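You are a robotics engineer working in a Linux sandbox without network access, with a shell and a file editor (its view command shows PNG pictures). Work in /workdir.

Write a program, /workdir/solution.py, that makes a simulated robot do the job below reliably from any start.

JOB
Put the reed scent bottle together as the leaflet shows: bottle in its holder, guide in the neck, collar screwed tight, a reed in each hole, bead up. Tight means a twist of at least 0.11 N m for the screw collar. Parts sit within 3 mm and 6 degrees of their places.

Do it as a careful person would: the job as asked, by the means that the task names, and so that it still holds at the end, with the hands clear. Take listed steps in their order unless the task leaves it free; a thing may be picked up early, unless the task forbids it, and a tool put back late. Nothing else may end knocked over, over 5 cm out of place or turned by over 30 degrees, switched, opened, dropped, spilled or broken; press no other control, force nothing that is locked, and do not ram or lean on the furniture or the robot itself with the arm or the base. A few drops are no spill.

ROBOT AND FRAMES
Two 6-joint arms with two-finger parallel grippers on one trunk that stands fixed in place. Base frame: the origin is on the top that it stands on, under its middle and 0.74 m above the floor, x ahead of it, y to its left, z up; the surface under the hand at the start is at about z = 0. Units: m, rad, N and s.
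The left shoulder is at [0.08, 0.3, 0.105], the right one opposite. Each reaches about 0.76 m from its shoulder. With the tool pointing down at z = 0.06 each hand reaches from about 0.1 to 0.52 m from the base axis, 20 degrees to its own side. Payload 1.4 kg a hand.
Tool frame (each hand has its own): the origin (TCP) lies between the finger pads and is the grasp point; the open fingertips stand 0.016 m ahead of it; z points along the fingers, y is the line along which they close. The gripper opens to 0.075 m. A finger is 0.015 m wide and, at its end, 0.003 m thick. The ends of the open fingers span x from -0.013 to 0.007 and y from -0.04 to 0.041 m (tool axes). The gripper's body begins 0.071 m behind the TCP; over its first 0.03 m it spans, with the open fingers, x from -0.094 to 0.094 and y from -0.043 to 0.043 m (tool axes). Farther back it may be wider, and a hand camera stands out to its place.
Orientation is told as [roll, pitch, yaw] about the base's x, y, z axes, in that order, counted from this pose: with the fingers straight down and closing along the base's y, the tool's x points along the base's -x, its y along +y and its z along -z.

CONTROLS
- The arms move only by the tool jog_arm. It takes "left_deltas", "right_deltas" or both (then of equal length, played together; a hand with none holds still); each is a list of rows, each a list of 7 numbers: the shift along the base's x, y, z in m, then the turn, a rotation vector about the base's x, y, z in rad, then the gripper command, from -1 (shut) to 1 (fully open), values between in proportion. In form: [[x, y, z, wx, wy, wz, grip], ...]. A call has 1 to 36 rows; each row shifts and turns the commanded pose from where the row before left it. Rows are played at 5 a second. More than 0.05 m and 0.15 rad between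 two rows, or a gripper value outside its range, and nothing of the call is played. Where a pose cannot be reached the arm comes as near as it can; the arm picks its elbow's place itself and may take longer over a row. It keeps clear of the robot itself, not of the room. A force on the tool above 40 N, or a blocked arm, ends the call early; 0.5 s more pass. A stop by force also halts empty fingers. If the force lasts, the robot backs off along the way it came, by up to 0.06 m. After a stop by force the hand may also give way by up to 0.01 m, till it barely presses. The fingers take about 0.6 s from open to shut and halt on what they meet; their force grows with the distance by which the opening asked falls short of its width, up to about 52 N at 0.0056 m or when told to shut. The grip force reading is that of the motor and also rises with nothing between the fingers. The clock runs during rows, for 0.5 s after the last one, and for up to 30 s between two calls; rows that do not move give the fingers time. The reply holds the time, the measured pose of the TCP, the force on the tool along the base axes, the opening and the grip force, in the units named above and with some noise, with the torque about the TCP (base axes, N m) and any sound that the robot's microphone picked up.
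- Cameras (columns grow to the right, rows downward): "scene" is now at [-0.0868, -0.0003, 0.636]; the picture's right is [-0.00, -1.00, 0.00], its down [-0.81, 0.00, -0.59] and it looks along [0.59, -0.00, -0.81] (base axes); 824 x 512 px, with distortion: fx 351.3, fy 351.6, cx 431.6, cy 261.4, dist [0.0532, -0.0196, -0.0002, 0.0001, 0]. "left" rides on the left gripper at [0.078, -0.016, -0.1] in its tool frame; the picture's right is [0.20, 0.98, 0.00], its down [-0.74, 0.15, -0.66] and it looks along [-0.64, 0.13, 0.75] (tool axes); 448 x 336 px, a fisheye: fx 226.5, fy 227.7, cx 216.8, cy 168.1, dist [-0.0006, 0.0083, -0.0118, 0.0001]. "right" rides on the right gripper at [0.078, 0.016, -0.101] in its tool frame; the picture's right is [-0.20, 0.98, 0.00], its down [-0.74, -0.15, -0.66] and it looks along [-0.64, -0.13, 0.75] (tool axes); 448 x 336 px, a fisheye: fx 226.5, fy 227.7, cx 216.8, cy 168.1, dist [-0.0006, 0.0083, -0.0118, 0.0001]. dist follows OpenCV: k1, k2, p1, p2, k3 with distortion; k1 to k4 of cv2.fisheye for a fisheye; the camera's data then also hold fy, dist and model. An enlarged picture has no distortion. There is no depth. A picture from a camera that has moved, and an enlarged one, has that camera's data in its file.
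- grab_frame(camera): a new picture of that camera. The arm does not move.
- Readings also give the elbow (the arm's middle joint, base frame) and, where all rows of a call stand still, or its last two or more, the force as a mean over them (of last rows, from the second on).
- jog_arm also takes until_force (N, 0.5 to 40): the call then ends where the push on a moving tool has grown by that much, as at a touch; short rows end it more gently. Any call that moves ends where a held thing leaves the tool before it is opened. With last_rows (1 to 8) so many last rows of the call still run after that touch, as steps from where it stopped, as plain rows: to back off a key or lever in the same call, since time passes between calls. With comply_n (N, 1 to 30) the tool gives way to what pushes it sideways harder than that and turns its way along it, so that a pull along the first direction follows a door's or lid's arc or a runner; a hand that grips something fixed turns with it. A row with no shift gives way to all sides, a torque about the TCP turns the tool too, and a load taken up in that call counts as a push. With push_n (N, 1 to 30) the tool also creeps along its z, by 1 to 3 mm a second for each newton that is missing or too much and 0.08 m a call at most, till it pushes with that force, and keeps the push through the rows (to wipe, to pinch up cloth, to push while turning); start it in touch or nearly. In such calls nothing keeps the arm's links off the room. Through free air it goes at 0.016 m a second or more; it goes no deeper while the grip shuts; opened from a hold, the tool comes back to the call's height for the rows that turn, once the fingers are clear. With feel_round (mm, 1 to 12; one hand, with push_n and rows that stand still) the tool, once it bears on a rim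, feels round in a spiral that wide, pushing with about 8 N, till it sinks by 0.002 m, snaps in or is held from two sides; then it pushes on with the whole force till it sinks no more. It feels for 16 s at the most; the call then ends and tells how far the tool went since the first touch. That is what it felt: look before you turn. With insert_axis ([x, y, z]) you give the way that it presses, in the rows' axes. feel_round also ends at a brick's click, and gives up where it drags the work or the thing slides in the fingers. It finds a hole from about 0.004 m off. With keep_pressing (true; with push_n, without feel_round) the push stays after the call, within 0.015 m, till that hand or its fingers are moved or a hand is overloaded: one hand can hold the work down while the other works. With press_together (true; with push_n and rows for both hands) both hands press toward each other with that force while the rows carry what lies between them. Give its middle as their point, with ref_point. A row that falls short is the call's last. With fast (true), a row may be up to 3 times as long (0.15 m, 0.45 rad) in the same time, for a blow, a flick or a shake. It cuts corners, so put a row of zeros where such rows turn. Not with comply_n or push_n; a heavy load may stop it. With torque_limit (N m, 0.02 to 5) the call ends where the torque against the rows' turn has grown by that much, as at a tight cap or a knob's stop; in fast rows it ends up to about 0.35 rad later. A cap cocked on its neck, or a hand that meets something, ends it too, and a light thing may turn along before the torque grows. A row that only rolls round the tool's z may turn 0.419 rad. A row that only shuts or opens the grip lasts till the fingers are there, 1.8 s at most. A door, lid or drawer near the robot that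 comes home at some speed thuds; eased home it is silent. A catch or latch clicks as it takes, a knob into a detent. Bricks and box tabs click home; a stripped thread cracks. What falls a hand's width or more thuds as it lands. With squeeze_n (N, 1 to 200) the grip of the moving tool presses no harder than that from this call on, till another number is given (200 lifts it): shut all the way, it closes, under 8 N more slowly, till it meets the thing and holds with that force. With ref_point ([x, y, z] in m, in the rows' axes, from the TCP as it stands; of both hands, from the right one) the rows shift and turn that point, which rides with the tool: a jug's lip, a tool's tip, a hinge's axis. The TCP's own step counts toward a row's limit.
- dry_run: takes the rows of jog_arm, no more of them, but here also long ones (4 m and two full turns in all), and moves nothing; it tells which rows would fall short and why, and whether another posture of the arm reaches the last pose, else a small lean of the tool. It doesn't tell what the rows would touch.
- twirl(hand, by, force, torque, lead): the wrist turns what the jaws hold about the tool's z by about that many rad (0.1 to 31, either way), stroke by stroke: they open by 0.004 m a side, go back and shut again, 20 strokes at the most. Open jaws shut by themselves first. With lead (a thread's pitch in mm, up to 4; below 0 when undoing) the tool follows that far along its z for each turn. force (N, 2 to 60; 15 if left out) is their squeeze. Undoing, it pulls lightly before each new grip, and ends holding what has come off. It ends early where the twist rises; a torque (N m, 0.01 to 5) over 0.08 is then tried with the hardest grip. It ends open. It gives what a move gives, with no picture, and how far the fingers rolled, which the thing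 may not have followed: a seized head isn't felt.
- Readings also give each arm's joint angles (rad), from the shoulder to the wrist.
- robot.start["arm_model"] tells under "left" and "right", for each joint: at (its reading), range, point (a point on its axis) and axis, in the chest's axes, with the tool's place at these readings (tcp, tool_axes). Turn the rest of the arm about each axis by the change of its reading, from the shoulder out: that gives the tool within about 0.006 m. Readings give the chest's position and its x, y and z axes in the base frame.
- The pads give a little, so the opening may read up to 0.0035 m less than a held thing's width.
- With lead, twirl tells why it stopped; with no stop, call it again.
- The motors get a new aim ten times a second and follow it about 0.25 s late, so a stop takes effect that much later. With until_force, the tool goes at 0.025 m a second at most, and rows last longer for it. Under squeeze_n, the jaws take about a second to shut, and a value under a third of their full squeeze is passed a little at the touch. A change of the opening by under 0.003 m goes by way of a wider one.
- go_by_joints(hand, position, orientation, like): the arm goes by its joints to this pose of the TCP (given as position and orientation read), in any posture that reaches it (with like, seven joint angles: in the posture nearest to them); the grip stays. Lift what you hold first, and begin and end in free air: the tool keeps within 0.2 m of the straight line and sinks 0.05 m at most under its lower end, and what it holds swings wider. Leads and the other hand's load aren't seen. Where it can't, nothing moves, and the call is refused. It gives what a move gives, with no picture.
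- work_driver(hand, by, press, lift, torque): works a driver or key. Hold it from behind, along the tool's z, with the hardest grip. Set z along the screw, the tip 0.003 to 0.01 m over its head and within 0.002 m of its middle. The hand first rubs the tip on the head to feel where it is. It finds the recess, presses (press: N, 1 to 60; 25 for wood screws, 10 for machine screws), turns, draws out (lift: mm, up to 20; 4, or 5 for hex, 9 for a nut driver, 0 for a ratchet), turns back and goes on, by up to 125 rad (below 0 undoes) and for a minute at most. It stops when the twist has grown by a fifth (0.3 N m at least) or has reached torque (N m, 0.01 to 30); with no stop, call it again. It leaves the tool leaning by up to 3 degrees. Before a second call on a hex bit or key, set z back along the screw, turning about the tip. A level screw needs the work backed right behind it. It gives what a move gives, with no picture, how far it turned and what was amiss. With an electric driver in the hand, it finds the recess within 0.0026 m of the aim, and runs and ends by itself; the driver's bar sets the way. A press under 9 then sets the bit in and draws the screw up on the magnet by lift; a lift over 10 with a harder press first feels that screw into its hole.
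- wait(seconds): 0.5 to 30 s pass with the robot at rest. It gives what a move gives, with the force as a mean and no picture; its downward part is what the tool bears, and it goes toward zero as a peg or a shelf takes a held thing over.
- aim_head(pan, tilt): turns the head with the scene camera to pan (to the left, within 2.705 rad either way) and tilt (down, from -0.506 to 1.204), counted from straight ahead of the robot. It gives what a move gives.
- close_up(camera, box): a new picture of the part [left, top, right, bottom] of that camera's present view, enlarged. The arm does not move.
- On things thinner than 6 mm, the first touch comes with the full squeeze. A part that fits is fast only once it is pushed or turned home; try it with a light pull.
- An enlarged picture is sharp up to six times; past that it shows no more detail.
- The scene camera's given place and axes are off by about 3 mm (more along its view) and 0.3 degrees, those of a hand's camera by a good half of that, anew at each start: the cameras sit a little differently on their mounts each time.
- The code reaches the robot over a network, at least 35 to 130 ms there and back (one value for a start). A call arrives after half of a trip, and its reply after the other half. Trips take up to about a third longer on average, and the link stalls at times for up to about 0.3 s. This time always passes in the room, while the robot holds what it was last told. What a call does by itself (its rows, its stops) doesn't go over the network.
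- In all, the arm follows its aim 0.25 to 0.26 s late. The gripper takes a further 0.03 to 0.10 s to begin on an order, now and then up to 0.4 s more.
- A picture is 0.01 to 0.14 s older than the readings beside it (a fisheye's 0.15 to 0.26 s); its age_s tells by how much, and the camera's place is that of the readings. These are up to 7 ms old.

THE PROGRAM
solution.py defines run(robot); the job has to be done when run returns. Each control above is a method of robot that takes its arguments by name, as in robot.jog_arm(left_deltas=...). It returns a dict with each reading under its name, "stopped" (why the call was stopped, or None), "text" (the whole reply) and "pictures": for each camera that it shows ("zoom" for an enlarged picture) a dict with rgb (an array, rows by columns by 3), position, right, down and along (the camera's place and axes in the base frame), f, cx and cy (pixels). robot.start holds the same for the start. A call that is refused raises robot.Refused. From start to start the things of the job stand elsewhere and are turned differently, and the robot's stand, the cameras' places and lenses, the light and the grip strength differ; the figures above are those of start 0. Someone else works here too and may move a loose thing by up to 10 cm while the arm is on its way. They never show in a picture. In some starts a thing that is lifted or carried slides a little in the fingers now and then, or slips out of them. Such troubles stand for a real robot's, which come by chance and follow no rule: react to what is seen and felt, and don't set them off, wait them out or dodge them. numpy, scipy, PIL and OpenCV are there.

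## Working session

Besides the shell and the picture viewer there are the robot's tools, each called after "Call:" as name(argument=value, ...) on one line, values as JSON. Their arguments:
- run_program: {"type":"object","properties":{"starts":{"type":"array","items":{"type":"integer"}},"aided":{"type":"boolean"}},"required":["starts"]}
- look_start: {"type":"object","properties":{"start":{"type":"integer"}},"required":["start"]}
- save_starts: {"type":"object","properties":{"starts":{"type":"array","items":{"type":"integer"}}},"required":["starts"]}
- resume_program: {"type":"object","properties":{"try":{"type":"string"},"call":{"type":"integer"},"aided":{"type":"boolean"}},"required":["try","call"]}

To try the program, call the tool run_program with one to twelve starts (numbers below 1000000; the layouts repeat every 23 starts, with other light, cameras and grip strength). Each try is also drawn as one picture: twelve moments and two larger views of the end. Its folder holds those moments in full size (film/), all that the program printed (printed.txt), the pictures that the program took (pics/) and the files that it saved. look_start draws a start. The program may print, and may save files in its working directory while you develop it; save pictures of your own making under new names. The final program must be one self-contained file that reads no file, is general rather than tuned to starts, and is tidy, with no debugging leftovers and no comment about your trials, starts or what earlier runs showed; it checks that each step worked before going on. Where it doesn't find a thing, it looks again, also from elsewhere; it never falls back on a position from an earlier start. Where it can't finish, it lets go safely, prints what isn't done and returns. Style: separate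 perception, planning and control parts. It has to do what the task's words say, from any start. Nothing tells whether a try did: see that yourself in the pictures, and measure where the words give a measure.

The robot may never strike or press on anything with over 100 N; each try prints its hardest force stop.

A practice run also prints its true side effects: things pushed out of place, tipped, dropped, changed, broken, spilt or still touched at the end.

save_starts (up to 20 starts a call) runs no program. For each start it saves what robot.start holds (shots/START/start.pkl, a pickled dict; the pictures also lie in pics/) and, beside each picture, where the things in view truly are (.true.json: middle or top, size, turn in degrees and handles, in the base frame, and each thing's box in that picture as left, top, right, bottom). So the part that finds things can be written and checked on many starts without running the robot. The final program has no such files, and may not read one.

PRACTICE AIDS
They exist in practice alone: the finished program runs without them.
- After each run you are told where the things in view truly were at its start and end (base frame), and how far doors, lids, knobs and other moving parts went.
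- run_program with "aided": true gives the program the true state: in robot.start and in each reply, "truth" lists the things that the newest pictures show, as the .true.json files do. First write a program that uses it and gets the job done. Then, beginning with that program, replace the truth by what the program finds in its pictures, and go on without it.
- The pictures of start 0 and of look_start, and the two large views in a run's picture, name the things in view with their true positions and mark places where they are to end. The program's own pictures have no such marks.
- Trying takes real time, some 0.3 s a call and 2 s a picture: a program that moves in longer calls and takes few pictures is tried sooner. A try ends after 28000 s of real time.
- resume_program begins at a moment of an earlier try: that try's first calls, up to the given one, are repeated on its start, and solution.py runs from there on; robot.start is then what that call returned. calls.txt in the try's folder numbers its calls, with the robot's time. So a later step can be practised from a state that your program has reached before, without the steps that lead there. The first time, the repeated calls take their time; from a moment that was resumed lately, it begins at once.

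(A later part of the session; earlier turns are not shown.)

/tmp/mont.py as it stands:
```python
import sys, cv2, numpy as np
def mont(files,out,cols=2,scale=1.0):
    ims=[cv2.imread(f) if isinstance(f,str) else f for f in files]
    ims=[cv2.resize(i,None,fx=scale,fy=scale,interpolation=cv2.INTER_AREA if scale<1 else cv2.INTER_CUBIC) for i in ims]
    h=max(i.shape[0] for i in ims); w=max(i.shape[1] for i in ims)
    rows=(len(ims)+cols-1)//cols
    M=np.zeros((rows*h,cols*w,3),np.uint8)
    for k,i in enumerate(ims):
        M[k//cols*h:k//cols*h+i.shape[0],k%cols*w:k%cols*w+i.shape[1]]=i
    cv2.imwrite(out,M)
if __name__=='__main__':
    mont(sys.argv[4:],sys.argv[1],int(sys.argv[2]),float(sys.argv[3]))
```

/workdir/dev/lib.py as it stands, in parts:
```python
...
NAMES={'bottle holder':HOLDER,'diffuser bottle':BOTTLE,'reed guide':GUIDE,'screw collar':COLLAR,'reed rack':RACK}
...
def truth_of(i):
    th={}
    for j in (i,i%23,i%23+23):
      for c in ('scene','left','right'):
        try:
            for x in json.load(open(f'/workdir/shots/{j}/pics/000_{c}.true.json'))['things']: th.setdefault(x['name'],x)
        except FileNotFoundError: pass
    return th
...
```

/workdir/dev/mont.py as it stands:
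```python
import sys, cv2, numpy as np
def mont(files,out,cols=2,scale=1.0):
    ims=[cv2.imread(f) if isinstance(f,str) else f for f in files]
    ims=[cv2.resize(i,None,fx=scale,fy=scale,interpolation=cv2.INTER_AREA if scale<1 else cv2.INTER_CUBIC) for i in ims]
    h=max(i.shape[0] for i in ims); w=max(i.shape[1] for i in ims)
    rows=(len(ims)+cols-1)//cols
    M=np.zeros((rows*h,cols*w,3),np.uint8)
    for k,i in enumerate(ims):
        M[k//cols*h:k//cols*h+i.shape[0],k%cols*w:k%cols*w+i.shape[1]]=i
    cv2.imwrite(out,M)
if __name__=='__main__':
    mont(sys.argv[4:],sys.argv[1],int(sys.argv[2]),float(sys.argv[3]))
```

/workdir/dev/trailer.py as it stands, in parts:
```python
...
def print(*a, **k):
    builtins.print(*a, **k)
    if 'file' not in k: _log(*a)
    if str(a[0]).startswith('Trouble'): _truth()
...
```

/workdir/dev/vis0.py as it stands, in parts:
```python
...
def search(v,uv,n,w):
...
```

Call:
run_program(starts=[0,3,5,7,10,16,13,4,11,12,14,15], aided=true)

```text
start 0: the program ran to its end; ended at 222 s after 89 calls; force stops 0; side effects: none; picture: runs/032_start0/film.png
truly, at the start (base frame, m): diffuser bottle middle [0.229, 0.178, 0.044], turned -113.0 degrees; reed guide middle [0.339, 0.388, 0.011], turned 103.0 degrees; diffuser reed middle [0.319, -0.163, 0.089], turned -80.0 degrees; diffuser reed middle [0.325, -0.196, 0.089], turned -80.0 degrees; diffuser reed middle [0.334, -0.228, 0.089], turned -65.0 degrees; diffuser reed middle [0.336, -0.263, 0.089], turned -80.0 degrees; diffuser reed middle [0.342, -0.297, 0.089], turned -80.0 degrees; screw collar middle [0.292, 0.271, 0.01], turned 110.0 degrees; reed rack middle [0.332, -0.229, 0.022], turned -80.0 degrees; leaflet middle [0.591, 0.157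, 0.133], turned -77.0 degrees; bottle holder middle [0.35, 0.02, 0.016], turned -90.0 degrees
truly, at the end (base frame, m): diffuser bottle middle [0.35, 0.02, 0.056], turned -89.0 degrees; reed guide middle [0.339, 0.388, 0.011], turned 103.0 degrees; diffuser reed middle [0.319, -0.163, 0.089], turned -80.0 degrees; diffuser reed middle [0.325, -0.196, 0.089], turned -80.0 degrees; diffuser reed middle [0.334, -0.228, 0.089], turned -65.0 degrees; diffuser reed middle [0.336, -0.263, 0.089], turned -80.0 degrees; diffuser reed middle [0.342, -0.297, 0.089], turned -80.0 degrees; screw collar middle [0.292, 0.271, 0.01], turned 110.0 degrees; reed rack middle [0.332, -0.229, 0.022], turned -80.0 degrees
Trouble: the bottle has been let slip at row 13 of 24.
Not done: the guide is not in place; the collar is not in place; the collar is not tight; the guide holds only 0 of the 5 reeds.

start 3: the program ran to its end; ended at 216 s after 90 calls; force stops 0; side effects: none; picture: runs/032_start3/film.png
truly, at the start (base frame, m): diffuser bottle middle [0.126, -0.015, 0.044], turned 75.0 degrees; reed guide middle [0.081, -0.085, 0.011], turned -20.0 degrees; diffuser reed middle [0.168, -0.278, 0.089], turned -38.0 degrees; diffuser reed middle [0.184, -0.307, 0.089], turned -61.0 degrees; diffuser reed middle [0.201, -0.335, 0.089], turned -61.0 degrees; diffuser reed middle [0.217, -0.366, 0.089], turned -61.0 degrees; diffuser reed middle [0.235, -0.396, 0.089], turned -60.0 degrees; screw collar middle [0.196, 0.129, 0.01], turned 146.0 degrees; reed rack middle [0.201, -0.335, 0.022], turned -61.0 degrees; bottle holder middle [0.25, -0.13, 0.016], turned -90.0 degrees; leaflet middle [0.452, -0.06, 0.133], turned -82.0 degrees
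truly, at the end (base frame, m): diffuser bottle middle [0.25, -0.13, 0.056], turned -1.0 degrees; reed guide middle [0.081, -0.085, 0.011], turned -20.0 degrees; diffuser reed middle [0.168, -0.278, 0.089], turned -38.0 degrees; diffuser reed middle [0.184, -0.307, 0.089], turned -61.0 degrees; diffuser reed middle [0.201, -0.335, 0.089], turned -61.0 degrees; diffuser reed middle [0.217, -0.366, 0.089], turned -61.0 degrees; diffuser reed middle [0.235, -0.396, 0.089], turned -60.0 degrees; screw collar middle [0.196, 0.129, 0.01], turned 146.0 degrees; reed rack middle [0.201, -0.335, 0.022], turned -61.0 degrees
Trouble: the bottle has been let slip at row 9 of 19.
Not done: the guide is not in place; the collar is not in place; the collar is not tight; the guide holds only 0 of the 5 reeds.

start 5: the program ran to its end; ended at 222 s after 94 calls; force stops 0; side effects: none; picture: runs/032_start5/film.png
truly, at the start (base frame, m): diffuser bottle middle [0.263, 0.083, 0.044], turned -85.0 degrees; reed guide middle [0.359, -0.024, 0.011], turned 50.0 degrees; diffuser reed middle [0.341, -0.311, 0.089], turned -97.0 degrees; diffuser reed middle [0.336, -0.345, 0.089], turned -97.0 degrees; diffuser reed middle [0.332, -0.378, 0.089], turned -97.0 degrees; diffuser reed middle [0.328, -0.412, 0.089], turned -97.0 degrees; diffuser reed middle [0.324, -0.446, 0.089], turned -97.0 degrees; screw collar middle [0.035, -0.134, 0.01], turned -171.0 degrees; reed rack middle [0.334, -0.378, 0.022], turned -97.0 degrees
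truly, at the end (base frame, m): diffuser bottle middle [0.3, -0.18, 0.056], turned 180.0 degrees; reed guide middle [0.359, -0.024, 0.011], turned 50.0 degrees; diffuser reed middle [0.341, -0.311, 0.089], turned -97.0 degrees; diffuser reed middle [0.336, -0.345, 0.089], turned -97.0 degrees; diffuser reed middle [0.332, -0.378, 0.089], turned -97.0 degrees; diffuser reed middle [0.328, -0.412, 0.089], turned -97.0 degrees; diffuser reed middle [0.324, -0.446, 0.089], turned -97.0 degrees; screw collar middle [0.035, -0.134, 0.01], turned -171.0 degrees; reed rack middle [0.334, -0.378, 0.022], turned -97.0 degrees; leaflet middle [0.518, -0.246, 0.133], turned -88.0 degrees
Trouble: the bottle has been let slip at row 14 of 24.
Not done: the guide is not in place; the collar is not in place; the collar is not tight; the guide holds only 0 of the 5 reeds.

start 7: the program ran to its end; ended at 312 s after 119 calls; force stops 0; side effects: none; picture: runs/032_start7/film.png
truly, at the start (base frame, m): diffuser bottle middle [0.161, -0.237, 0.044], turned 109.0 degrees; reed guide middle [0.249, -0.048, 0.011], turned 60.0 degrees; diffuser reed middle [0.357, -0.336, 0.089], turned -55.0 degrees; diffuser reed middle [0.377, -0.364, 0.089], turned -55.0 degrees; diffuser reed middle [0.398, -0.388, 0.089], turned -49.0 degrees; diffuser reed middle [0.416, -0.42, 0.089], turned -55.0 degrees; diffuser reed middle [0.435, -0.448, 0.089], turned -55.0 degrees; screw collar middle [0.289, 0.138, 0.01], turned -20.0 degrees; reed rack middle [0.397, -0.391, 0.022], turned -55.0 degrees; bottle holder middle [0.35, -0.18, 0.016], turned -90.0 degrees
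truly, at the end (base frame, m): diffuser bottle middle [0.35, -0.179, 0.056], turned 90.0 degrees; reed guide middle [0.249, -0.048, 0.011], turned 60.0 degrees; diffuser reed middle [0.357, -0.336, 0.089], turned -55.0 degrees; diffuser reed middle [0.377, -0.364, 0.089], turned -55.0 degrees; diffuser reed middle [0.398, -0.388, 0.089], turned -49.0 degrees; diffuser reed middle [0.416, -0.42, 0.089], turned -55.0 degrees; diffuser reed middle [0.435, -0.448, 0.089], turned -55.0 degrees; screw collar middle [0.289, 0.138, 0.01], turned -20.0 degrees; reed rack middle [0.397, -0.391, 0.022], turned -55.0 degrees
Trouble: the bottle has been let slip at row 12 of 18.
Not done: the guide is not in place; the collar is not in place; the collar is not tight; the guide holds only 0 of the 5 reeds.

start 10: the program ran to its end; ended at 289 s after 117 calls; force stops 0; side effects: none; picture: runs/032_start10/film.png
truly, at the start (base frame, m): diffuser bottle middle [0.23, 0.114, 0.044], turned 131.0 degrees; reed guide middle [0.363, -0.123, 0.011], turned 19.0 degrees; diffuser reed middle [0.215, -0.381, 0.089], turned -102.0 degrees; diffuser reed middle [0.207, -0.414, 0.089], turned -102.0 degrees; diffuser reed middle [0.2, -0.447, 0.089], turned -102.0 degrees; diffuser reed middle [0.193, -0.48, 0.089], turned -102.0 degrees; diffuser reed middle [0.186, -0.514, 0.089], turned -102.0 degrees; screw collar middle [0.199, -0.119, 0.01], turned -21.0 degrees; bottle holder middle [0.3, -0.23, 0.016], turned -90.0 degrees; leaflet middle [0.556, -0.347, 0.133], turned -89.0 degrees; reed rack middle [0.202, -0.447, 0.022], turned -102.0 degrees
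truly, at the end (base frame, m): diffuser bottle middle [0.3, -0.23, 0.056], turned 89.0 degrees; reed guide middle [0.363, -0.123, 0.011], turned 19.0 degrees; diffuser reed middle [0.215, -0.381, 0.089], turned -102.0 degrees; diffuser reed middle [0.207, -0.414, 0.089], turned -102.0 degrees; diffuser reed middle [0.2, -0.447, 0.089], turned -102.0 degrees; diffuser reed middle [0.193, -0.48, 0.089], turned -102.0 degrees; diffuser reed middle [0.186, -0.514, 0.089], turned -102.0 degrees; screw collar middle [0.199, -0.119, 0.01], turned -21.0 degrees; reed rack middle [0.202, -0.447, 0.022], turned -102.0 degrees; bottle holder middle [0.3, -0.23, 0.016], turned -90.0 degrees; leaflet middle [0.556, -0.347, 0.133], turned -89.0 degrees
Trouble: the bottle has been let slip at row 22 of 27.
Not done: the guide is not in place; the collar is not in place; the collar is not tight; the guide holds only 0 of the 5 reeds.

start 16: the program ran to its end; ended at 226 s after 87 calls; force stops 0; side effects: none; picture: runs/032_start16/film.png
truly, at the start (base frame, m): diffuser bottle middle [0.371, 0.391, 0.044], turned -129.0 degrees; reed guide middle [0.224, 0.052, 0.011], turned -53.0 degrees; diffuser reed middle [0.232, -0.048, 0.089], turned -61.0 degrees; diffuser reed middle [0.249, -0.077, 0.089], turned -61.0 degrees; diffuser reed middle [0.265, -0.107, 0.089], turned -61.0 degrees; diffuser reed middle [0.282, -0.137, 0.089], turned -61.0 degrees; diffuser reed middle [0.299, -0.166, 0.089], turned -61.0 degrees; screw collar middle [0.211, 0.393, 0.01], turned 25.0 degrees; bottle holder middle [0.35, 0.12, 0.016], turned -90.0 degrees; leaflet middle [0.593, 0.199, 0.133], turned -77.0 degrees; reed rack middle [0.266, -0.106,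 0.022], turned -61.0 degrees
truly, at the end (base frame, m): diffuser bottle middle [0.35, 0.12, 0.056], turned -90.0 degrees; reed guide middle [0.224, 0.052, 0.011], turned -53.0 degrees; diffuser reed middle [0.232, -0.048, 0.089], turned -61.0 degrees; diffuser reed middle [0.249, -0.077, 0.089], turned -61.0 degrees; diffuser reed middle [0.265, -0.107, 0.089], turned -61.0 degrees; diffuser reed middle [0.282, -0.137, 0.089], turned -61.0 degrees; diffuser reed middle [0.299, -0.166, 0.089], turned -61.0 degrees; screw collar middle [0.211, 0.393, 0.01], turned 25.0 degrees
Trouble: the bottle has been let slip at row 12 of 22.
Not done: the guide is not in place; the collar is not in place; the collar is not tight; the guide holds only 0 of the 5 reeds.

start 13: the program ran to its end; ended at 767 s after 245 calls; force stops 0; side effects: none; picture: runs/032_start13/film.png
truly, at the start (base frame, m): diffuser bottle middle [0.146, 0.19, 0.044], turned -171.0 degrees; reed guide middle [0.183, -0.057, 0.011], turned 63.0 degrees; diffuser reed middle [0.314, -0.154, 0.089], turned -69.0 degrees; diffuser reed middle [0.326, -0.186, 0.089], turned -69.0 degrees; diffuser reed middle [0.338, -0.218, 0.089], turned -69.0 degrees; diffuser reed middle [0.35, -0.25, 0.089], turned -69.0 degrees; diffuser reed middle [0.361, -0.282, 0.089], turned -69.0 degrees; screw collar middle [0.105, -0.063, 0.01], turned -78.0 degrees; reed rack middle [0.339, -0.217, 0.022], turned -69.0 degrees; bottle holder middle [0.3, -0.03, 0.016], turned -90.0 degrees; leaflet middle [0.527, 0.0, 0.133], turned -86.0 degrees
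truly, at the end (base frame, m): diffuser bottle middle [0.133, 0.203, 0.025], turned 107.0 degrees; reed guide middle [0.183, -0.057, 0.011], turned 63.0 degrees; diffuser reed middle [0.314, -0.154, 0.089], turned -69.0 degrees; diffuser reed middle [0.326, -0.186, 0.089], turned -69.0 degrees; diffuser reed middle [0.338, -0.218, 0.089], turned -69.0 degrees; diffuser reed middle [0.35, -0.25, 0.089], turned -69.0 degrees; diffuser reed middle [0.361, -0.282, 0.089], turned -69.0 degrees; screw collar middle [0.105, -0.063, 0.01], turned -78.0 degrees; reed rack middle [0.339, -0.217, 0.022], turned -69.0 degrees
Trouble: the bottle has been let slip at row 9 of 31.
Trouble: the bottle is not to be seen.
Trouble: the bottle is not to be seen.
Trouble: no hand can bring the bottle.
Trouble: the bottle is not to be seen.
Giving up: 5 tries in a row went wrong.
Not done: the bottle is not in place; the guide is not in place; the collar is not in place; the collar is not tight; the guide holds only 0 of the 5 reeds.

start 4: the program ran to its end; ended at 294 s after 118 calls; force stops 0; side effects: none; picture: runs/032_start4/film.png
truly, at the start (base frame, m): diffuser bottle middle [0.216, -0.052, 0.044], turned -5.0 degrees; reed guide middle [0.267, -0.377, 0.011], turned 161.0 degrees; diffuser reed middle [0.377, -0.32, 0.089], turned -96.0 degrees; diffuser reed middle [0.373, -0.354, 0.089], turned -96.0 degrees; diffuser reed middle [0.37, -0.388, 0.089], turned -96.0 degrees; diffuser reed middle [0.366, -0.422, 0.089], turned -96.0 degrees; diffuser reed middle [0.363, -0.456, 0.089], turned -96.0 degrees; screw collar middle [0.377, -0.082, 0.01], turned 131.0 degrees; reed rack middle [0.371, -0.388, 0.022], turned -96.0 degrees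; bottle holder middle [0.25, -0.23, 0.016], turned -90.0 degrees
truly, at the end (base frame, m): diffuser bottle middle [0.25, -0.23, 0.056], turned 0.0 degrees; reed guide middle [0.267, -0.377, 0.011], turned 161.0 degrees; diffuser reed middle [0.377, -0.32, 0.089], turned -96.0 degrees; diffuser reed middle [0.373, -0.354, 0.089], turned -96.0 degrees; diffuser reed middle [0.37, -0.388, 0.089], turned -96.0 degrees; diffuser reed middle [0.366, -0.422, 0.089], turned -96.0 degrees; diffuser reed middle [0.363, -0.456, 0.089], turned -96.0 degrees; screw collar middle [0.377, -0.082, 0.01], turned 131.0 degrees; reed rack middle [0.371, -0.388, 0.022], turned -96.0 degrees; bottle holder middle [0.25, -0.23, 0.016], turned -90.0 degrees; leaflet middle [0.536, -0.286, 0.133], turned -90.0 degrees
Trouble: the bottle has been let slip at row 8 of 22.
Not done: the guide is not in place; the collar is not in place; the collar is not tight; the guide holds only 0 of the 5 reeds.

start 11: the program ran to its end; ended at 99 s after 53 calls; force stops 0; side effects: none; picture: runs/032_start11/film.png
truly, at the start (base frame, m): diffuser bottle middle [0.28, -0.034, 0.044], turned 47.0 degrees; reed guide middle [0.374, -0.094, 0.011], turned 83.0 degrees; diffuser reed middle [0.303, -0.344, 0.089], turned -109.0 degrees; diffuser reed middle [0.292, -0.376, 0.089], turned -109.0 degrees; diffuser reed middle [0.281, -0.408, 0.089], turned -109.0 degrees; diffuser reed middle [0.27, -0.44, 0.089], turned -109.0 degrees; diffuser reed middle [0.259, -0.473, 0.089], turned -109.0 degrees; screw collar middle [0.177, -0.132, 0.01], turned -169.0 degrees; reed rack middle [0.282, -0.408, 0.022], turned -109.0 degrees; bottle holder middle [0.35,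 -0.23, 0.016], turned -90.0 degrees
truly, at the end (base frame, m): diffuser bottle middle [0.35, -0.23, 0.056], turned 0.0 degrees; reed guide middle [0.374, -0.094, 0.011], turned 83.0 degrees; diffuser reed middle [0.303, -0.344, 0.089], turned -109.0 degrees; diffuser reed middle [0.292, -0.376, 0.089], turned -109.0 degrees; diffuser reed middle [0.281, -0.408, 0.089], turned -109.0 degrees; diffuser reed middle [0.27, -0.44, 0.089], turned -109.0 degrees; diffuser reed middle [0.259, -0.473, 0.089], turned -109.0 degrees; screw collar middle [0.177, -0.132, 0.01], turned -169.0 degrees; reed rack middle [0.282, -0.408, 0.022], turned -109.0 degrees; bottle holder middle [0.35, -0.23, 0.016], turned -90.0 degrees
Trouble: the bottle has been let slip at row 16 of 20.
Not done: the guide is not in place; the collar is not in place; the collar is not tight; the guide holds only 0 of the 5 reeds.

start 12: the program ran to its end; ended at 398 s after 160 calls; force stops 0; side effects: none; picture: runs/032_start12/film.png
truly, at the start (base frame, m): diffuser bottle middle [0.11, -0.122, 0.044], turned 168.0 degrees; reed guide middle [0.169, 0.027, 0.011], turned 147.0 degrees; diffuser reed middle [0.273, -0.363, 0.089], turned -121.0 degrees; diffuser reed middle [0.256, -0.392, 0.089], turned -121.0 degrees; diffuser reed middle [0.238, -0.421, 0.089], turned -121.0 degrees; diffuser reed middle [0.221, -0.45, 0.089], turned -121.0 degrees; diffuser reed middle [0.203, -0.479, 0.089], turned -121.0 degrees; screw collar middle [0.342, -0.017, 0.01], turned -175.0 degrees; reed rack middle [0.24, -0.421, 0.022], turned -121.0 degrees
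truly, at the end (base frame, m): diffuser bottle middle [0.3, -0.18, 0.056], turned 90.0 degrees; reed guide middle [0.169, 0.027, 0.011], turned 147.0 degrees; diffuser reed middle [0.273, -0.363, 0.089], turned -121.0 degrees; diffuser reed middle [0.256, -0.392, 0.089], turned -121.0 degrees; diffuser reed middle [0.238, -0.421, 0.089], turned -121.0 degrees; diffuser reed middle [0.221, -0.45, 0.089], turned -121.0 degrees; diffuser reed middle [0.203, -0.479, 0.089], turned -121.0 degrees; screw collar middle [0.342, -0.017, 0.01], turned -175.0 degrees; reed rack middle [0.24, -0.421, 0.022], turned -121.0 degrees; bottle holder middle [0.3, -0.18, 0.016], turned -90.0 degrees
Trouble: the bottle has been let slip at row 12 of 21.
Trouble: the bottle has slipped out of the fingers.
Not done: the guide is not in place; the collar is not in place; the collar is not tight; the guide holds only 0 of the 5 reeds.

start 14: the program ran to its end; ended at 229 s after 96 calls; force stops 0; side effects: none; picture: runs/032_start14/film.png
truly, at the start (base frame, m): diffuser bottle middle [0.126, -0.086, 0.044], turned -180.0 degrees; reed guide middle [0.411, -0.175, 0.011], turned 114.0 degrees; diffuser reed middle [0.281, -0.293, 0.089], turned -83.0 degrees; diffuser reed middle [0.286, -0.327, 0.089], turned -87.0 degrees; diffuser reed middle [0.288, -0.359, 0.089], turned -83.0 degrees; diffuser reed middle [0.293, -0.393, 0.089], turned -83.0 degrees; diffuser reed middle [0.297, -0.427, 0.089], turned -83.0 degrees; screw collar middle [0.111, 0.016, 0.01], turned 152.0 degrees; reed rack middle [0.29, -0.359, 0.022], turned -83.0 degrees; leaflet middle [0.561, -0.081, 0.133], turned -90.0 degrees; bottle holder middle [0.3, -0.13, 0.016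], turned -90.0 degrees
truly, at the end (base frame, m): diffuser bottle middle [0.3, -0.13, 0.056], turned 90.0 degrees; reed guide middle [0.411, -0.175, 0.011], turned 114.0 degrees; diffuser reed middle [0.281, -0.293, 0.089], turned -83.0 degrees; diffuser reed middle [0.286, -0.327, 0.089], turned -87.0 degrees; diffuser reed middle [0.288, -0.359, 0.089], turned -83.0 degrees; diffuser reed middle [0.293, -0.393, 0.089], turned -83.0 degrees; diffuser reed middle [0.297, -0.427, 0.089], turned -83.0 degrees; screw collar middle [0.111, 0.016, 0.01], turned 152.0 degrees; reed rack middle [0.29, -0.359, 0.022], turned -83.0 degrees
Trouble: the bottle has been let slip at row 13 of 20.
Not done: the guide is not in place; the collar is not in place; the collar is not tight; the guide holds only 0 of the 5 reeds.

start 15: the program ran to its end; ended at 402 s after 155 calls; force stops 0; side effects: none; picture: runs/032_start15/film.png
truly, at the start (base frame, m): diffuser bottle middle [0.316, -0.04, 0.044], turned -113.0 degrees; reed guide middle [0.395, 0.074, 0.011], turned -131.0 degrees; diffuser reed middle [0.389, -0.304, 0.088], turned 162.0 degrees; diffuser reed middle [0.366, -0.333, 0.089], turned -127.0 degrees; diffuser reed middle [0.346, -0.36, 0.089], turned -127.0 degrees; diffuser reed middle [0.326, -0.387, 0.089], turned -126.0 degrees; diffuser reed middle [0.305, -0.414, 0.089], turned -126.0 degrees; screw collar middle [0.112, -0.05, 0.01], turned -124.0 degrees; reed rack middle [0.347, -0.361, 0.022], turned -127.0 degrees; bottle holder middle [0.35, -0.18, 0.016], turned -90.0 degrees; leaflet middle [0.603, -0.104, 0.133], turned -91.0 degrees
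truly, at the end (base frame, m): diffuser bottle middle [0.35, -0.18, 0.056], turned 0.0 degrees; reed guide middle [0.395, 0.074, 0.011], turned -131.0 degrees; diffuser reed middle [0.389, -0.304, 0.088], turned 162.0 degrees; diffuser reed middle [0.366, -0.333, 0.089], turned -127.0 degrees; diffuser reed middle [0.346, -0.36, 0.089], turned -127.0 degrees; diffuser reed middle [0.326, -0.387, 0.089], turned -126.0 degrees; diffuser reed middle [0.305, -0.414, 0.089], turned -126.0 degrees; screw collar middle [0.112, -0.05, 0.01], turned -124.0 degrees; reed rack middle [0.347, -0.361, 0.022], turned -127.0 degrees; bottle holder middle [0.35, -0.18, 0.016], turned -90.0 degrees
Trouble: the bottle has slipped out of the fingers.
Trouble: the bottle has been let slip at row 8 of 23.
Not done: the guide is not in place; the collar is not in place; the collar is not tight; the guide holds only 0 of the 5 reeds.
```

```bash
cd /workdir/runs/032_start13; grep -E "find bottle|Trouble|askew|bottle (left|right)" log.txt | cut -c1-150 | head -40; f=$(grep -E "fit .*bottle_fit_any_yaw" log.txt | sort -k7 -n -r | head -40 | awk '{print $4,$6}' | sed -n '1,12p'); echo $f
```

```text
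[15 24s] find bottle  [145.8 189.3  43.8] q 0.68
[16 24s] find bottle lies [ 476.  -330.2   25. ] q 0.26
[17 24s] find bottle lies [139.9 187.6  25. ] q 0.28
[18 24s] find bottle lies [ 451.  -290.8   25. ] q 0.24
[24 24s] find bottle  [145.8 189.3  43.8] q 0.69
[25 24s] find bottle lies [ 477.7 -331.4   25. ] q 0.28
[26 24s] find bottle lies [139.9 187.6  25. ] q 0.27
[26 24s] bottle left 0.15 0.15989785023518088 -1.5714282959006112 None
[43 115s] Trouble: the bottle has been let slip at row 9 of 31.
[53 124s] find bottle  [ 412.9 -288.3   44. ] q 0.41
[54 124s] find bottle  [127.6 180.   44. ] q 0.25
[55 124s] find bottle lies [132.1 201.3  25. ] q 0.54
[56 124s]   fit 042_bottle_fit_askew q 0.01 n 1 [ 0.  -0.8  0.  53.2  1.5 21.5] sd [ 1.7  0.9  1.8 33.  87.6 41.1]
[56 124s]   fit 043_bottle_fit_askew q 0.03 n 3 [  0.2   0.2  -0.1 121.3 -19.6  67.4] sd [ 2.   1.1  2.  48.  96.7 38.8]
[56 124s] askew [ 267.8 -150.8   27.9] [-57.   74.   35.6] q 0.03 n 3
[56 124s]   fit 044_bottle_fit_askew q 0.00 n 0 [ 0.6  0.3  0.3 -7.3  4.8  8. ] sd [ 1.2  1.8  1.8 83.2 66.5 93.2]
[56 124s]   fit 045_bottle_fit_askew q 0.02 n 2 [   0.7    2.1   -0.3 -144.8   46.8   42.1] sd [ 1.4  1.4  1.7 62.6 65.6 51.7]
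[56 124s] askew [ 264.9 -152.4   39.9] [ -9.7 -43.7  89.4] q 0.02 n 2
[56 124s]   fit 046_bottle_fit_askew q 0.00 n 0 [  0.1   0.6  -0.1  43.2 -31.5 -13.2] sd [ 1.1  0.7  1.6 48.2 66.  79.2]
[56 124s]   fit 047_bottle_fit_askew q 0.02 n 2 [-0.1 -0.7  0.1 27.6 16.8 16.4] sd [ 1.7  1.6  1.8 70.1 71.2 86.3]
[56 124s] askew [ 261.2 -154.    43.3] [-18.5 -64.5  74.2] q 0.02 n 2
[56 124s]   fit 048_bottle_fit_askew q 0.02 n 2 [ 0.2  0.6 -0.1  4.   6.  48.2] sd [ 2.   1.7  2.  99.4 99.5 56.6]
[56 124s]   fit 049_bottle_fit_askew q 0.01 n 1 [ -0.1  -0.6   0.   54.2 -13.1   1.8] sd [ 1.9  1.   2.  42.5 96.1 38.9]
[56 124s] askew [ 267.2 -150.4   27.9] [-58.1  68.3  44.3] q 0.01 n 1
[56 124s]   fit 050_bottle_fit_askew q 0.02 n 2 [ -0.1  -0.5   0.1 -44.9   6.5  43.4] sd [ 1.1  0.6  1.7 65.9 98.1 74.7]
[56 124s]   fit 051_bottle_fit_askew q 0.02 n 2 [ 0.1 -0.   0.  -3.2  0.8 23. ] sd [ 1.8  0.7  1.8 41.1 98.5 35.4]
[56 124s] askew [ 269.  -151.1   26.5] [-47.7  83.2  28.3] q 0.02 n 2
[56 124s]   fit 052_bottle_fit_askew q 0.02 n 2 [  0.2  -0.8   0.8   6.3 -23.3 -53. ] sd [ 1.1  0.6  1.5 67.2 92.9 55. ]
[56 124s]   fit 053_bottle_fit_askew q 0.00 n 0 [-0.  -0.   0.   1.9 -0.7 -0.9] sd [ 2.   1.4  2.  93.2 98.1 85. ]
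[56 124s] askew [ 267.4 -151.1   28.7] [-42.9  89.7  10.9] q 0.00 n 0
[56 124s]   fit 054_bottle_fit_askew q 0.01 n 1 [ -0.7  -1.7  -0.1  51.7 -41.3  42.1] sd [ 1.6  0.8  1.8 38.8 89.7 70.4]
[56 124s]   fit 055_bottle_fit_askew q 0.00 n 0 [ -0.3  -1.1   0.   53.5 -18.6  44.5] sd [ 1.6  1.6  1.9 52.  83.3 76.7]
[56 124s] askew [ 274.9 -165.6   19.8] [ 50.1 -78.5 -36.5] q 0.00 n 0
[56 124s]   fit 056_bottle_fit_askew q 0.01 n 1 [ 1.4 -0.1  0.9 11.7 94.8 14.1] sd [ 1.3  1.2  1.7 49.3 49.1 40. ]
[56 124s]   fit 057_bottle_fit_askew q 0.01 n 1 [  0.8   0.6   0.4 -27.5  11.1 -21.8] sd [ 1.4  1.6  1.7 55.5 56.1 70.6]
[56 124s] askew [ 267.6 -154.7   39.5] [-11.1 -30.7  94.5] q 0.01 n 1
[56 124s]   fit 058_bottle_fit_askew q 0.01 n 1 [ 0.1  0.2 -0.  17.   0.6 33.4] sd [ 2.   1.   2.  42.8 96.6 40.3]
[56 124s]   fit 059_bottle_fit_askew q 0.01 n 1 [  0.1   0.3  -0.   19.7 -11.6 -22.3] sd [ 1.9  0.9  2.  43.2 95.5 34.9]
[56 124s] askew [ 268.4 -150.2   26.3] [-55.6  67.2  48.9] q 0.01 n 1
[56 124s]   fit 060_bottle_fit_askew q 0.02 n 2 [  0.7   0.3   0.5 -27.9 -19.3 -43.5] sd [ 1.6  1.   1.7 24.5 62.1 73.2]
175_bottle_fit_any_yaw 0.53 174_bottle_fit_any_yaw 0.50 173_bottle_fit_any_yaw 0.23 172_bottle_fit_any_yaw 0.20 144_bottle_fit_any_yaw 0.54 143_bottle_fit_any_yaw 0.33 142_bottle_fit_any_yaw 0.19 141_bottle_fit_any_yaw 0.18 140_bottle_fit_any_yaw 0.22 139_bottle_fit_any_yaw 0.23 118_bottle_fit_any_yaw 0.51 117_bottle_fit_any_yaw 0.39
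```

```bash
cd /workdir/runs/032_start13; grep -E "fit .*bottle_fit_any_yaw q 0\.[5-9]" log.txt | cut -c1-150; python3 ../../dev/mont.py /tmp/m.png 3 0.8 dbg/$(grep -E "fit .*bottle_fit_any_yaw q 0\.[5-9]" log.txt | awk '{print $4}' | sed -n 1p)_0.jpg dbg/144_bottle_fit_any_yaw_0.jpg dbg/175_bottle_fit_any_yaw_0.jpg
```

```text
[15 24s]   fit 006_bottle_fit_any_yaw q 0.62 n 69 [ -0.7  -0.1  -0.1   0.4   1.  105.5] sd [0.1 0.1 0.3 1.5 1.4 4.5]
[15 24s]   fit 007_bottle_fit_any_yaw q 0.68 n 75 [ -0.7  -0.1  -0.1   0.4   1.2 -22.7] sd [0.1 0.1 0.3 1.5 1.5 4.5]
[24 24s]   fit 017_bottle_fit_any_yaw q 0.63 n 70 [ -0.7  -0.2  -0.1   0.4   1.  107.1] sd [0.1 0.1 0.3 1.5 1.4 4.5]
[24 24s]   fit 018_bottle_fit_any_yaw q 0.69 n 76 [ -0.7  -0.1  -0.1   0.4   1.2 -21.9] sd [0.1 0.1 0.3 1.5 1.5 4.5]
[55 124s]   fit 041_bottle_fit_any_yaw q 0.54 n 62 [-0.6  0.2  0.  -0.3 -0.1 -6.7] sd [0.1 0.1 0.3 1.9 2.  2.3]
[77 212s]   fit 118_bottle_fit_any_yaw q 0.51 n 59 [-0.8  0.7 -0.   0.4 -0.  -0.2] sd [0.1 0.1 0.3 1.8 2.  2.2]
[84 239s]   fit 144_bottle_fit_any_yaw q 0.54 n 62 [-0.8  1.3 -0.1  0.5  0.  -2.2] sd [0.1 0.1 0.3 1.9 2.  2.3]
[96 266s]   fit 174_bottle_fit_any_yaw q 0.50 n 58 [ -0.6   0.2   0.   -0.4  -0.1 122.4] sd [0.1 0.1 0.3 1.9 2.  2.6]
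[96 266s]   fit 175_bottle_fit_any_yaw q 0.53 n 61 [-0.6  0.2 -0.  -0.3 -0.1 -6.9] sd [0.1 0.1 0.3 1.9 2.  2.4]
[103 291s]   fit 201_bottle_fit_any_yaw q 0.51 n 57 [ -0.9   0.6  -0.   -0.3  -0.3 126.4] sd [0.1 0.2 0.3 2.  2.  2.8]
[103 291s]   fit 202_bottle_fit_any_yaw q 0.51 n 57 [-0.9  0.6 -0.  -0.3 -0.3 -4.4] sd [0.1 0.2 0.3 2.  2.  2.8]
[119 350s]   fit 254_bottle_fit_any_yaw q 0.50 n 57 [ -0.8   1.1  -0.    0.4   0.  -12. ] sd [0.1 0.1 0.3 1.8 2.  2.2]
[126 370s]   fit 260_bottle_fit_any_yaw q 0.53 n 61 [-0.8  0.9 -0.1  0.5 -0.   4.9] sd [0.1 0.1 0.3 1.9 2.  2.3]
[138 395s]   fit 290_bottle_fit_any_yaw q 0.53 n 61 [ -0.4   0.1   0.   -0.3  -0.1 117.1] sd [0.1 0.1 0.3 1.9 2.  2.3]
[138 395s]   fit 291_bottle_fit_any_yaw q 0.52 n 60 [ -0.4   0.1   0.   -0.3  -0.1 -13.7] sd [0.1 0.1 0.3 1.9 2.  2.3]
[146 425s]   fit 319_bottle_fit_any_yaw q 0.54 n 60 [ -0.8   0.5   0.   -0.4  -0.3 123.5] sd [0.1 0.1 0.3 1.9 2.  2.8]
[146 425s]   fit 320_bottle_fit_any_yaw q 0.52 n 58 [-0.8  0.5  0.  -0.3 -0.3 -7.2] sd [0.1 0.1 0.3 1.9 2.  2.8]
[153 454s]   fit 345_bottle_fit_any_yaw q 0.51 n 58 [ -0.8   0.2  -0.   -0.3  -0.5 126.3] sd [0.1 0.1 0.3 1.9 2.  2.7]
[153 454s]   fit 346_bottle_fit_any_yaw q 0.51 n 58 [-0.8  0.2 -0.  -0.2 -0.4 -4.2] sd [0.1 0.1 0.3 1.9 2.  2.7]
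[162 481s]   fit 372_bottle_fit_any_yaw q 0.52 n 60 [-0.3 -0.6 -0.   0.3 -0.1  1.5] sd [0.1 0.1 0.3 1.9 2.  2.2]
[169 509s]   fit 398_bottle_fit_any_yaw q 0.65 n 75 [ 0.1 -1.  -0.1  0.4 -0.2 -5.2] sd [0.1 0.1 0.3 1.9 2.  2.2]
[178 526s]   fit 403_bottle_fit_any_yaw q 0.53 n 61 [ -0.5   0.2   0.   -0.4  -0.1 116.1] sd [0.1 0.1 0.3 1.9 2.  2.5]
[178 526s]   fit 404_bottle_fit_any_yaw q 0.53 n 61 [ -0.5   0.2   0.   -0.4  -0.1 -14.6] sd [0.1 0.1 0.3 1.9 2.  2.5]
[191 577s]   fit 455_bottle_fit_any_yaw q 0.50 n 56 [ -0.8   0.4  -0.   -0.3  -0.4 122.7] sd [0.1 0.1 0.3 1.9 2.  2.7]
[191 577s]   fit 456_bottle_fit_any_yaw q 0.50 n 56 [-0.8  0.4 -0.  -0.2 -0.3 -8.2] sd [0.1 0.1 0.3 1.9 2.  2.7]
[200 606s]   fit 482_bottle_fit_any_yaw q 0.57 n 66 [ -0.5   1.1  -0.    0.5  -0.  -14.9] sd [0.1 0.1 0.3 1.9 2.  2.5]
[211 622s]   fit 495_bottle_fit_any_yaw q 0.53 n 61 [-0.5 -0.1 -0.  -0.2 -0.  -1.8] sd [0.1 0.1 0.3 1.9 2.  2.3]
[218 656s]   fit 521_bottle_fit_any_yaw q 0.51 n 57 [ -0.8   0.3  -0.   -0.3  -0.4 124.9] sd [0.1 0.1 0.3 1.9 2.  2.8]
[218 656s]   fit 522_bottle_fit_any_yaw q 0.50 n 56 [-0.8  0.3 -0.  -0.3 -0.3 -6. ] sd [0.1 0.1 0.3 1.9 2.  2.8]
[225 683s]   fit 547_bottle_fit_any_yaw q 0.50 n 56 [ -0.9   0.3  -0.   -0.3  -0.4 128.2] sd [0.1 0.1 0.3 1.9 2.  2.7]
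[234 709s]   fit 574_bottle_fit_any_yaw q 0.53 n 61 [ -0.6   1.5  -0.    0.4   0.  -20.3] sd [0.1 0.1 0.3 1.9 2.  2.3]
[240 739s]   fit 598_bottle_fit_any_yaw q 0.53 n 61 [-0.6  0.1 -0.1  0.6 -0.   7.4] sd [0.1 0.1 0.3 1.9 2.  2.4]
```

View /tmp/m.png

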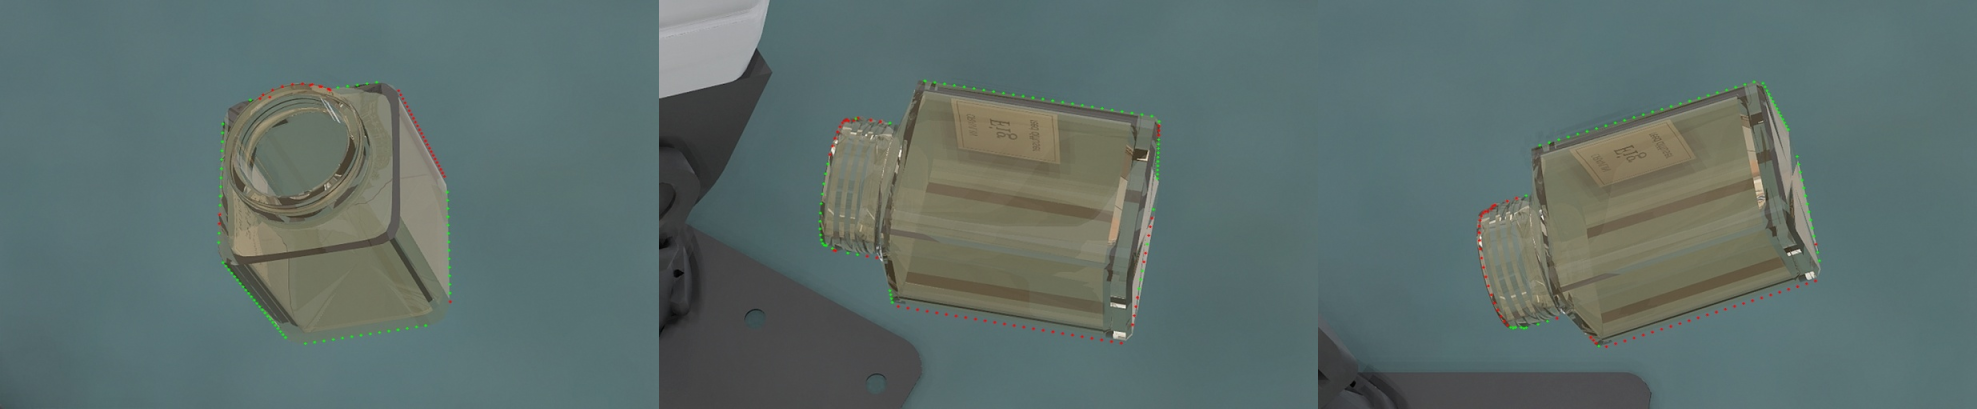

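```bash
cd /workdir/dev; cat > t47.py <<'EOF'
from lib import *
import re,collections
rows=collections.defaultdict(list)
for f in sorted(glob.glob('/workdir/runs/0[23]*_start*/log.txt')):
    s=int(re.search(r'start(\d+)',f).group(1)); 
    if int(re.search(r'runs/(\d+)',f).group(1))<26: continue
    T=truth_of(s%23)
    for l in open(f):
        if 'Trouble' in l or ' pick ' in l: break
        m=re.search(r'find (\w+) (lies)? ?\[(.*?)\] q ([\d.]+)',l)
        if m:
            name=[k for k,v in NAMES.items() if v.name==m.group(1)][0]
            p=np.array(m.group(3).split(),float)/1000
            if name not in T: continue
            c=np.array(T[name]['centre']); ok=np.linalg.norm((p-c)[:2])<.012 and abs(p[2]-c[2])<.006
            rows[m.group(1),ok].append((float(m.group(4)),s))
for k,v in sorted(rows.items()):
    v=sorted(set(v)); print(k,len(v), v[:8] if k[1] else v[-8:])
EOF
python3 t47.py
```

```text
('bottle', np.False_) 178 [(0.4, 131), (0.41, 112), (0.42, 112), (0.43, 93), (0.43, 129), (0.44, 1), (0.46, 128), (0.57, 10)]
('bottle', np.True_) 118 [(0.57, 10), (0.58, 112), (0.59, 10), (0.6, 112), (0.61, 10), (0.62, 120), (0.63, 120), (0.64, 10)]
('collar', np.True_) 68 [(0.86, 113), (0.86, 131), (0.9, 94), (0.92, 130), (0.93, 3), (0.93, 115), (0.93, 122), (0.94, 5)]
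('guide', np.True_) 61 [(0.93, 5), (0.93, 10), (0.93, 11), (0.93, 97), (0.93, 112), (0.93, 120), (0.93, 125), (0.93, 126)]
('holder', np.False_) 5 [(0.23, 101), (0.25, 101), (0.25, 118), (1.0, 15), (1.0, 118)]
('holder', np.True_) 57 [(0.41, 118), (0.46, 118), (0.47, 118), (0.5, 118), (0.58, 92), (0.58, 101), (0.6, 100), (0.9, 102)]
('rack', np.False_) 14 [(0.24, 116), (0.26, 116), (0.26, 128), (0.47, 134), (0.49, 8), (0.5, 111), (0.81, 7), (0.83, 7)]
('rack', np.True_) 66 [(0.65, 134), (0.67, 134), (0.69, 111), (0.73, 116), (0.75, 115), (0.78, 108), (0.78, 128), (0.79, 8)]
```

```bash
cd /workdir/dev; for d in 030_start10 032_start10 027_start112 028_start120; do echo $d; grep -E "find bottle" ../runs/$d/log.txt | head -6 | cut -c1-100; done; cat > t48.py <<'EOF'
from lib import *
import re,collections
out=[]
for f in sorted(glob.glob('/workdir/runs/0[23]*_start*/log.txt')):
    s=int(re.search(r'start(\d+)',f).group(1)); d=f[:-8]
    if int(re.search(r'runs/(\d+)',f).group(1))<24: continue
    T=truth_of(s%23).get('diffuser bottle')
    if T is None: continue
    seen=set()
    for l in open(f):
        if 'Trouble' in l or ' pick ' in l: break
        m=re.search(r'fit (\d+_bottle_fit_any_yaw) q ([\d.]+)',l)
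        if m: out.append((d+'/dbg/'+m.group(1)+'.pkl',float(m.group(2)),s,T['centre'],T['yaw']))
print(len(out)); pickle.dump(out,open('/tmp/bottles.pkl','wb'))
EOF
python3 t48.py; du -sh /workdir/runs; df -h /workdir | tail -1
```

```text
030_start10
[15 20s] find bottle  [226.  113.6  43.9] q 0.67
[16 20s] find bottle lies [241.1 119.2  24.9] q 0.33
[17 20s] find bottle lies [224.5 112.6  25.1] q 0.27
[18 20s] find bottle lies [ 243.1 -518.4   24.9] q 0.57
[34 61s] find bottle  [225.9 113.7  43.9] q 0.57
[35 61s] find bottle  [225.9 113.6  44. ] q 0.64
032_start10
[15 23s] find bottle  [225.5 113.8  43.9] q 0.61
[16 23s] find bottle lies [241.1 119.4  25. ] q 0.29
[17 23s] find bottle lies [224.4 112.6  25.1] q 0.26
[18 23s] find bottle lies [ 267.8 -498.6   25. ] q 0.30
[34 79s] find bottle  [226.  113.7  43.9] q 0.59
[35 79s] find bottle lies [241.1 119.4  24.9] q 0.32
027_start112
[15 23s] find bottle  [ 418.4 -138.8   43.8] q 0.60
[16 23s] find bottle  [ 424.  -366.6   44. ] q 0.42
[17 23s] find bottle lies [ 416.9 -138.7   25. ] q 0.23
[18 23s] find bottle lies [ 486.8 -476.6   25. ] q 0.08
[24 23s] find bottle  [ 418.4 -138.8   43.8] q 0.58
[25 23s] find bottle  [ 440.  -443.1   43.9] q 0.27
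028_start120
[15 22s] find bottle  [264.5  83.   44. ] q 0.62
[16 22s] find bottle lies [282.3  87.5  25.1] q 0.25
[22 22s] find bottle  [264.5  83.   44. ] q 0.63
[23 22s] find bottle lies [282.7  87.7  25.1] q 0.27
[24 22s] find bottle lies [ 420.8 -518.    24.9] q 0.31
800
29G	/workdir/runs
/dev/vda        252G   30G   52G  37% /
```

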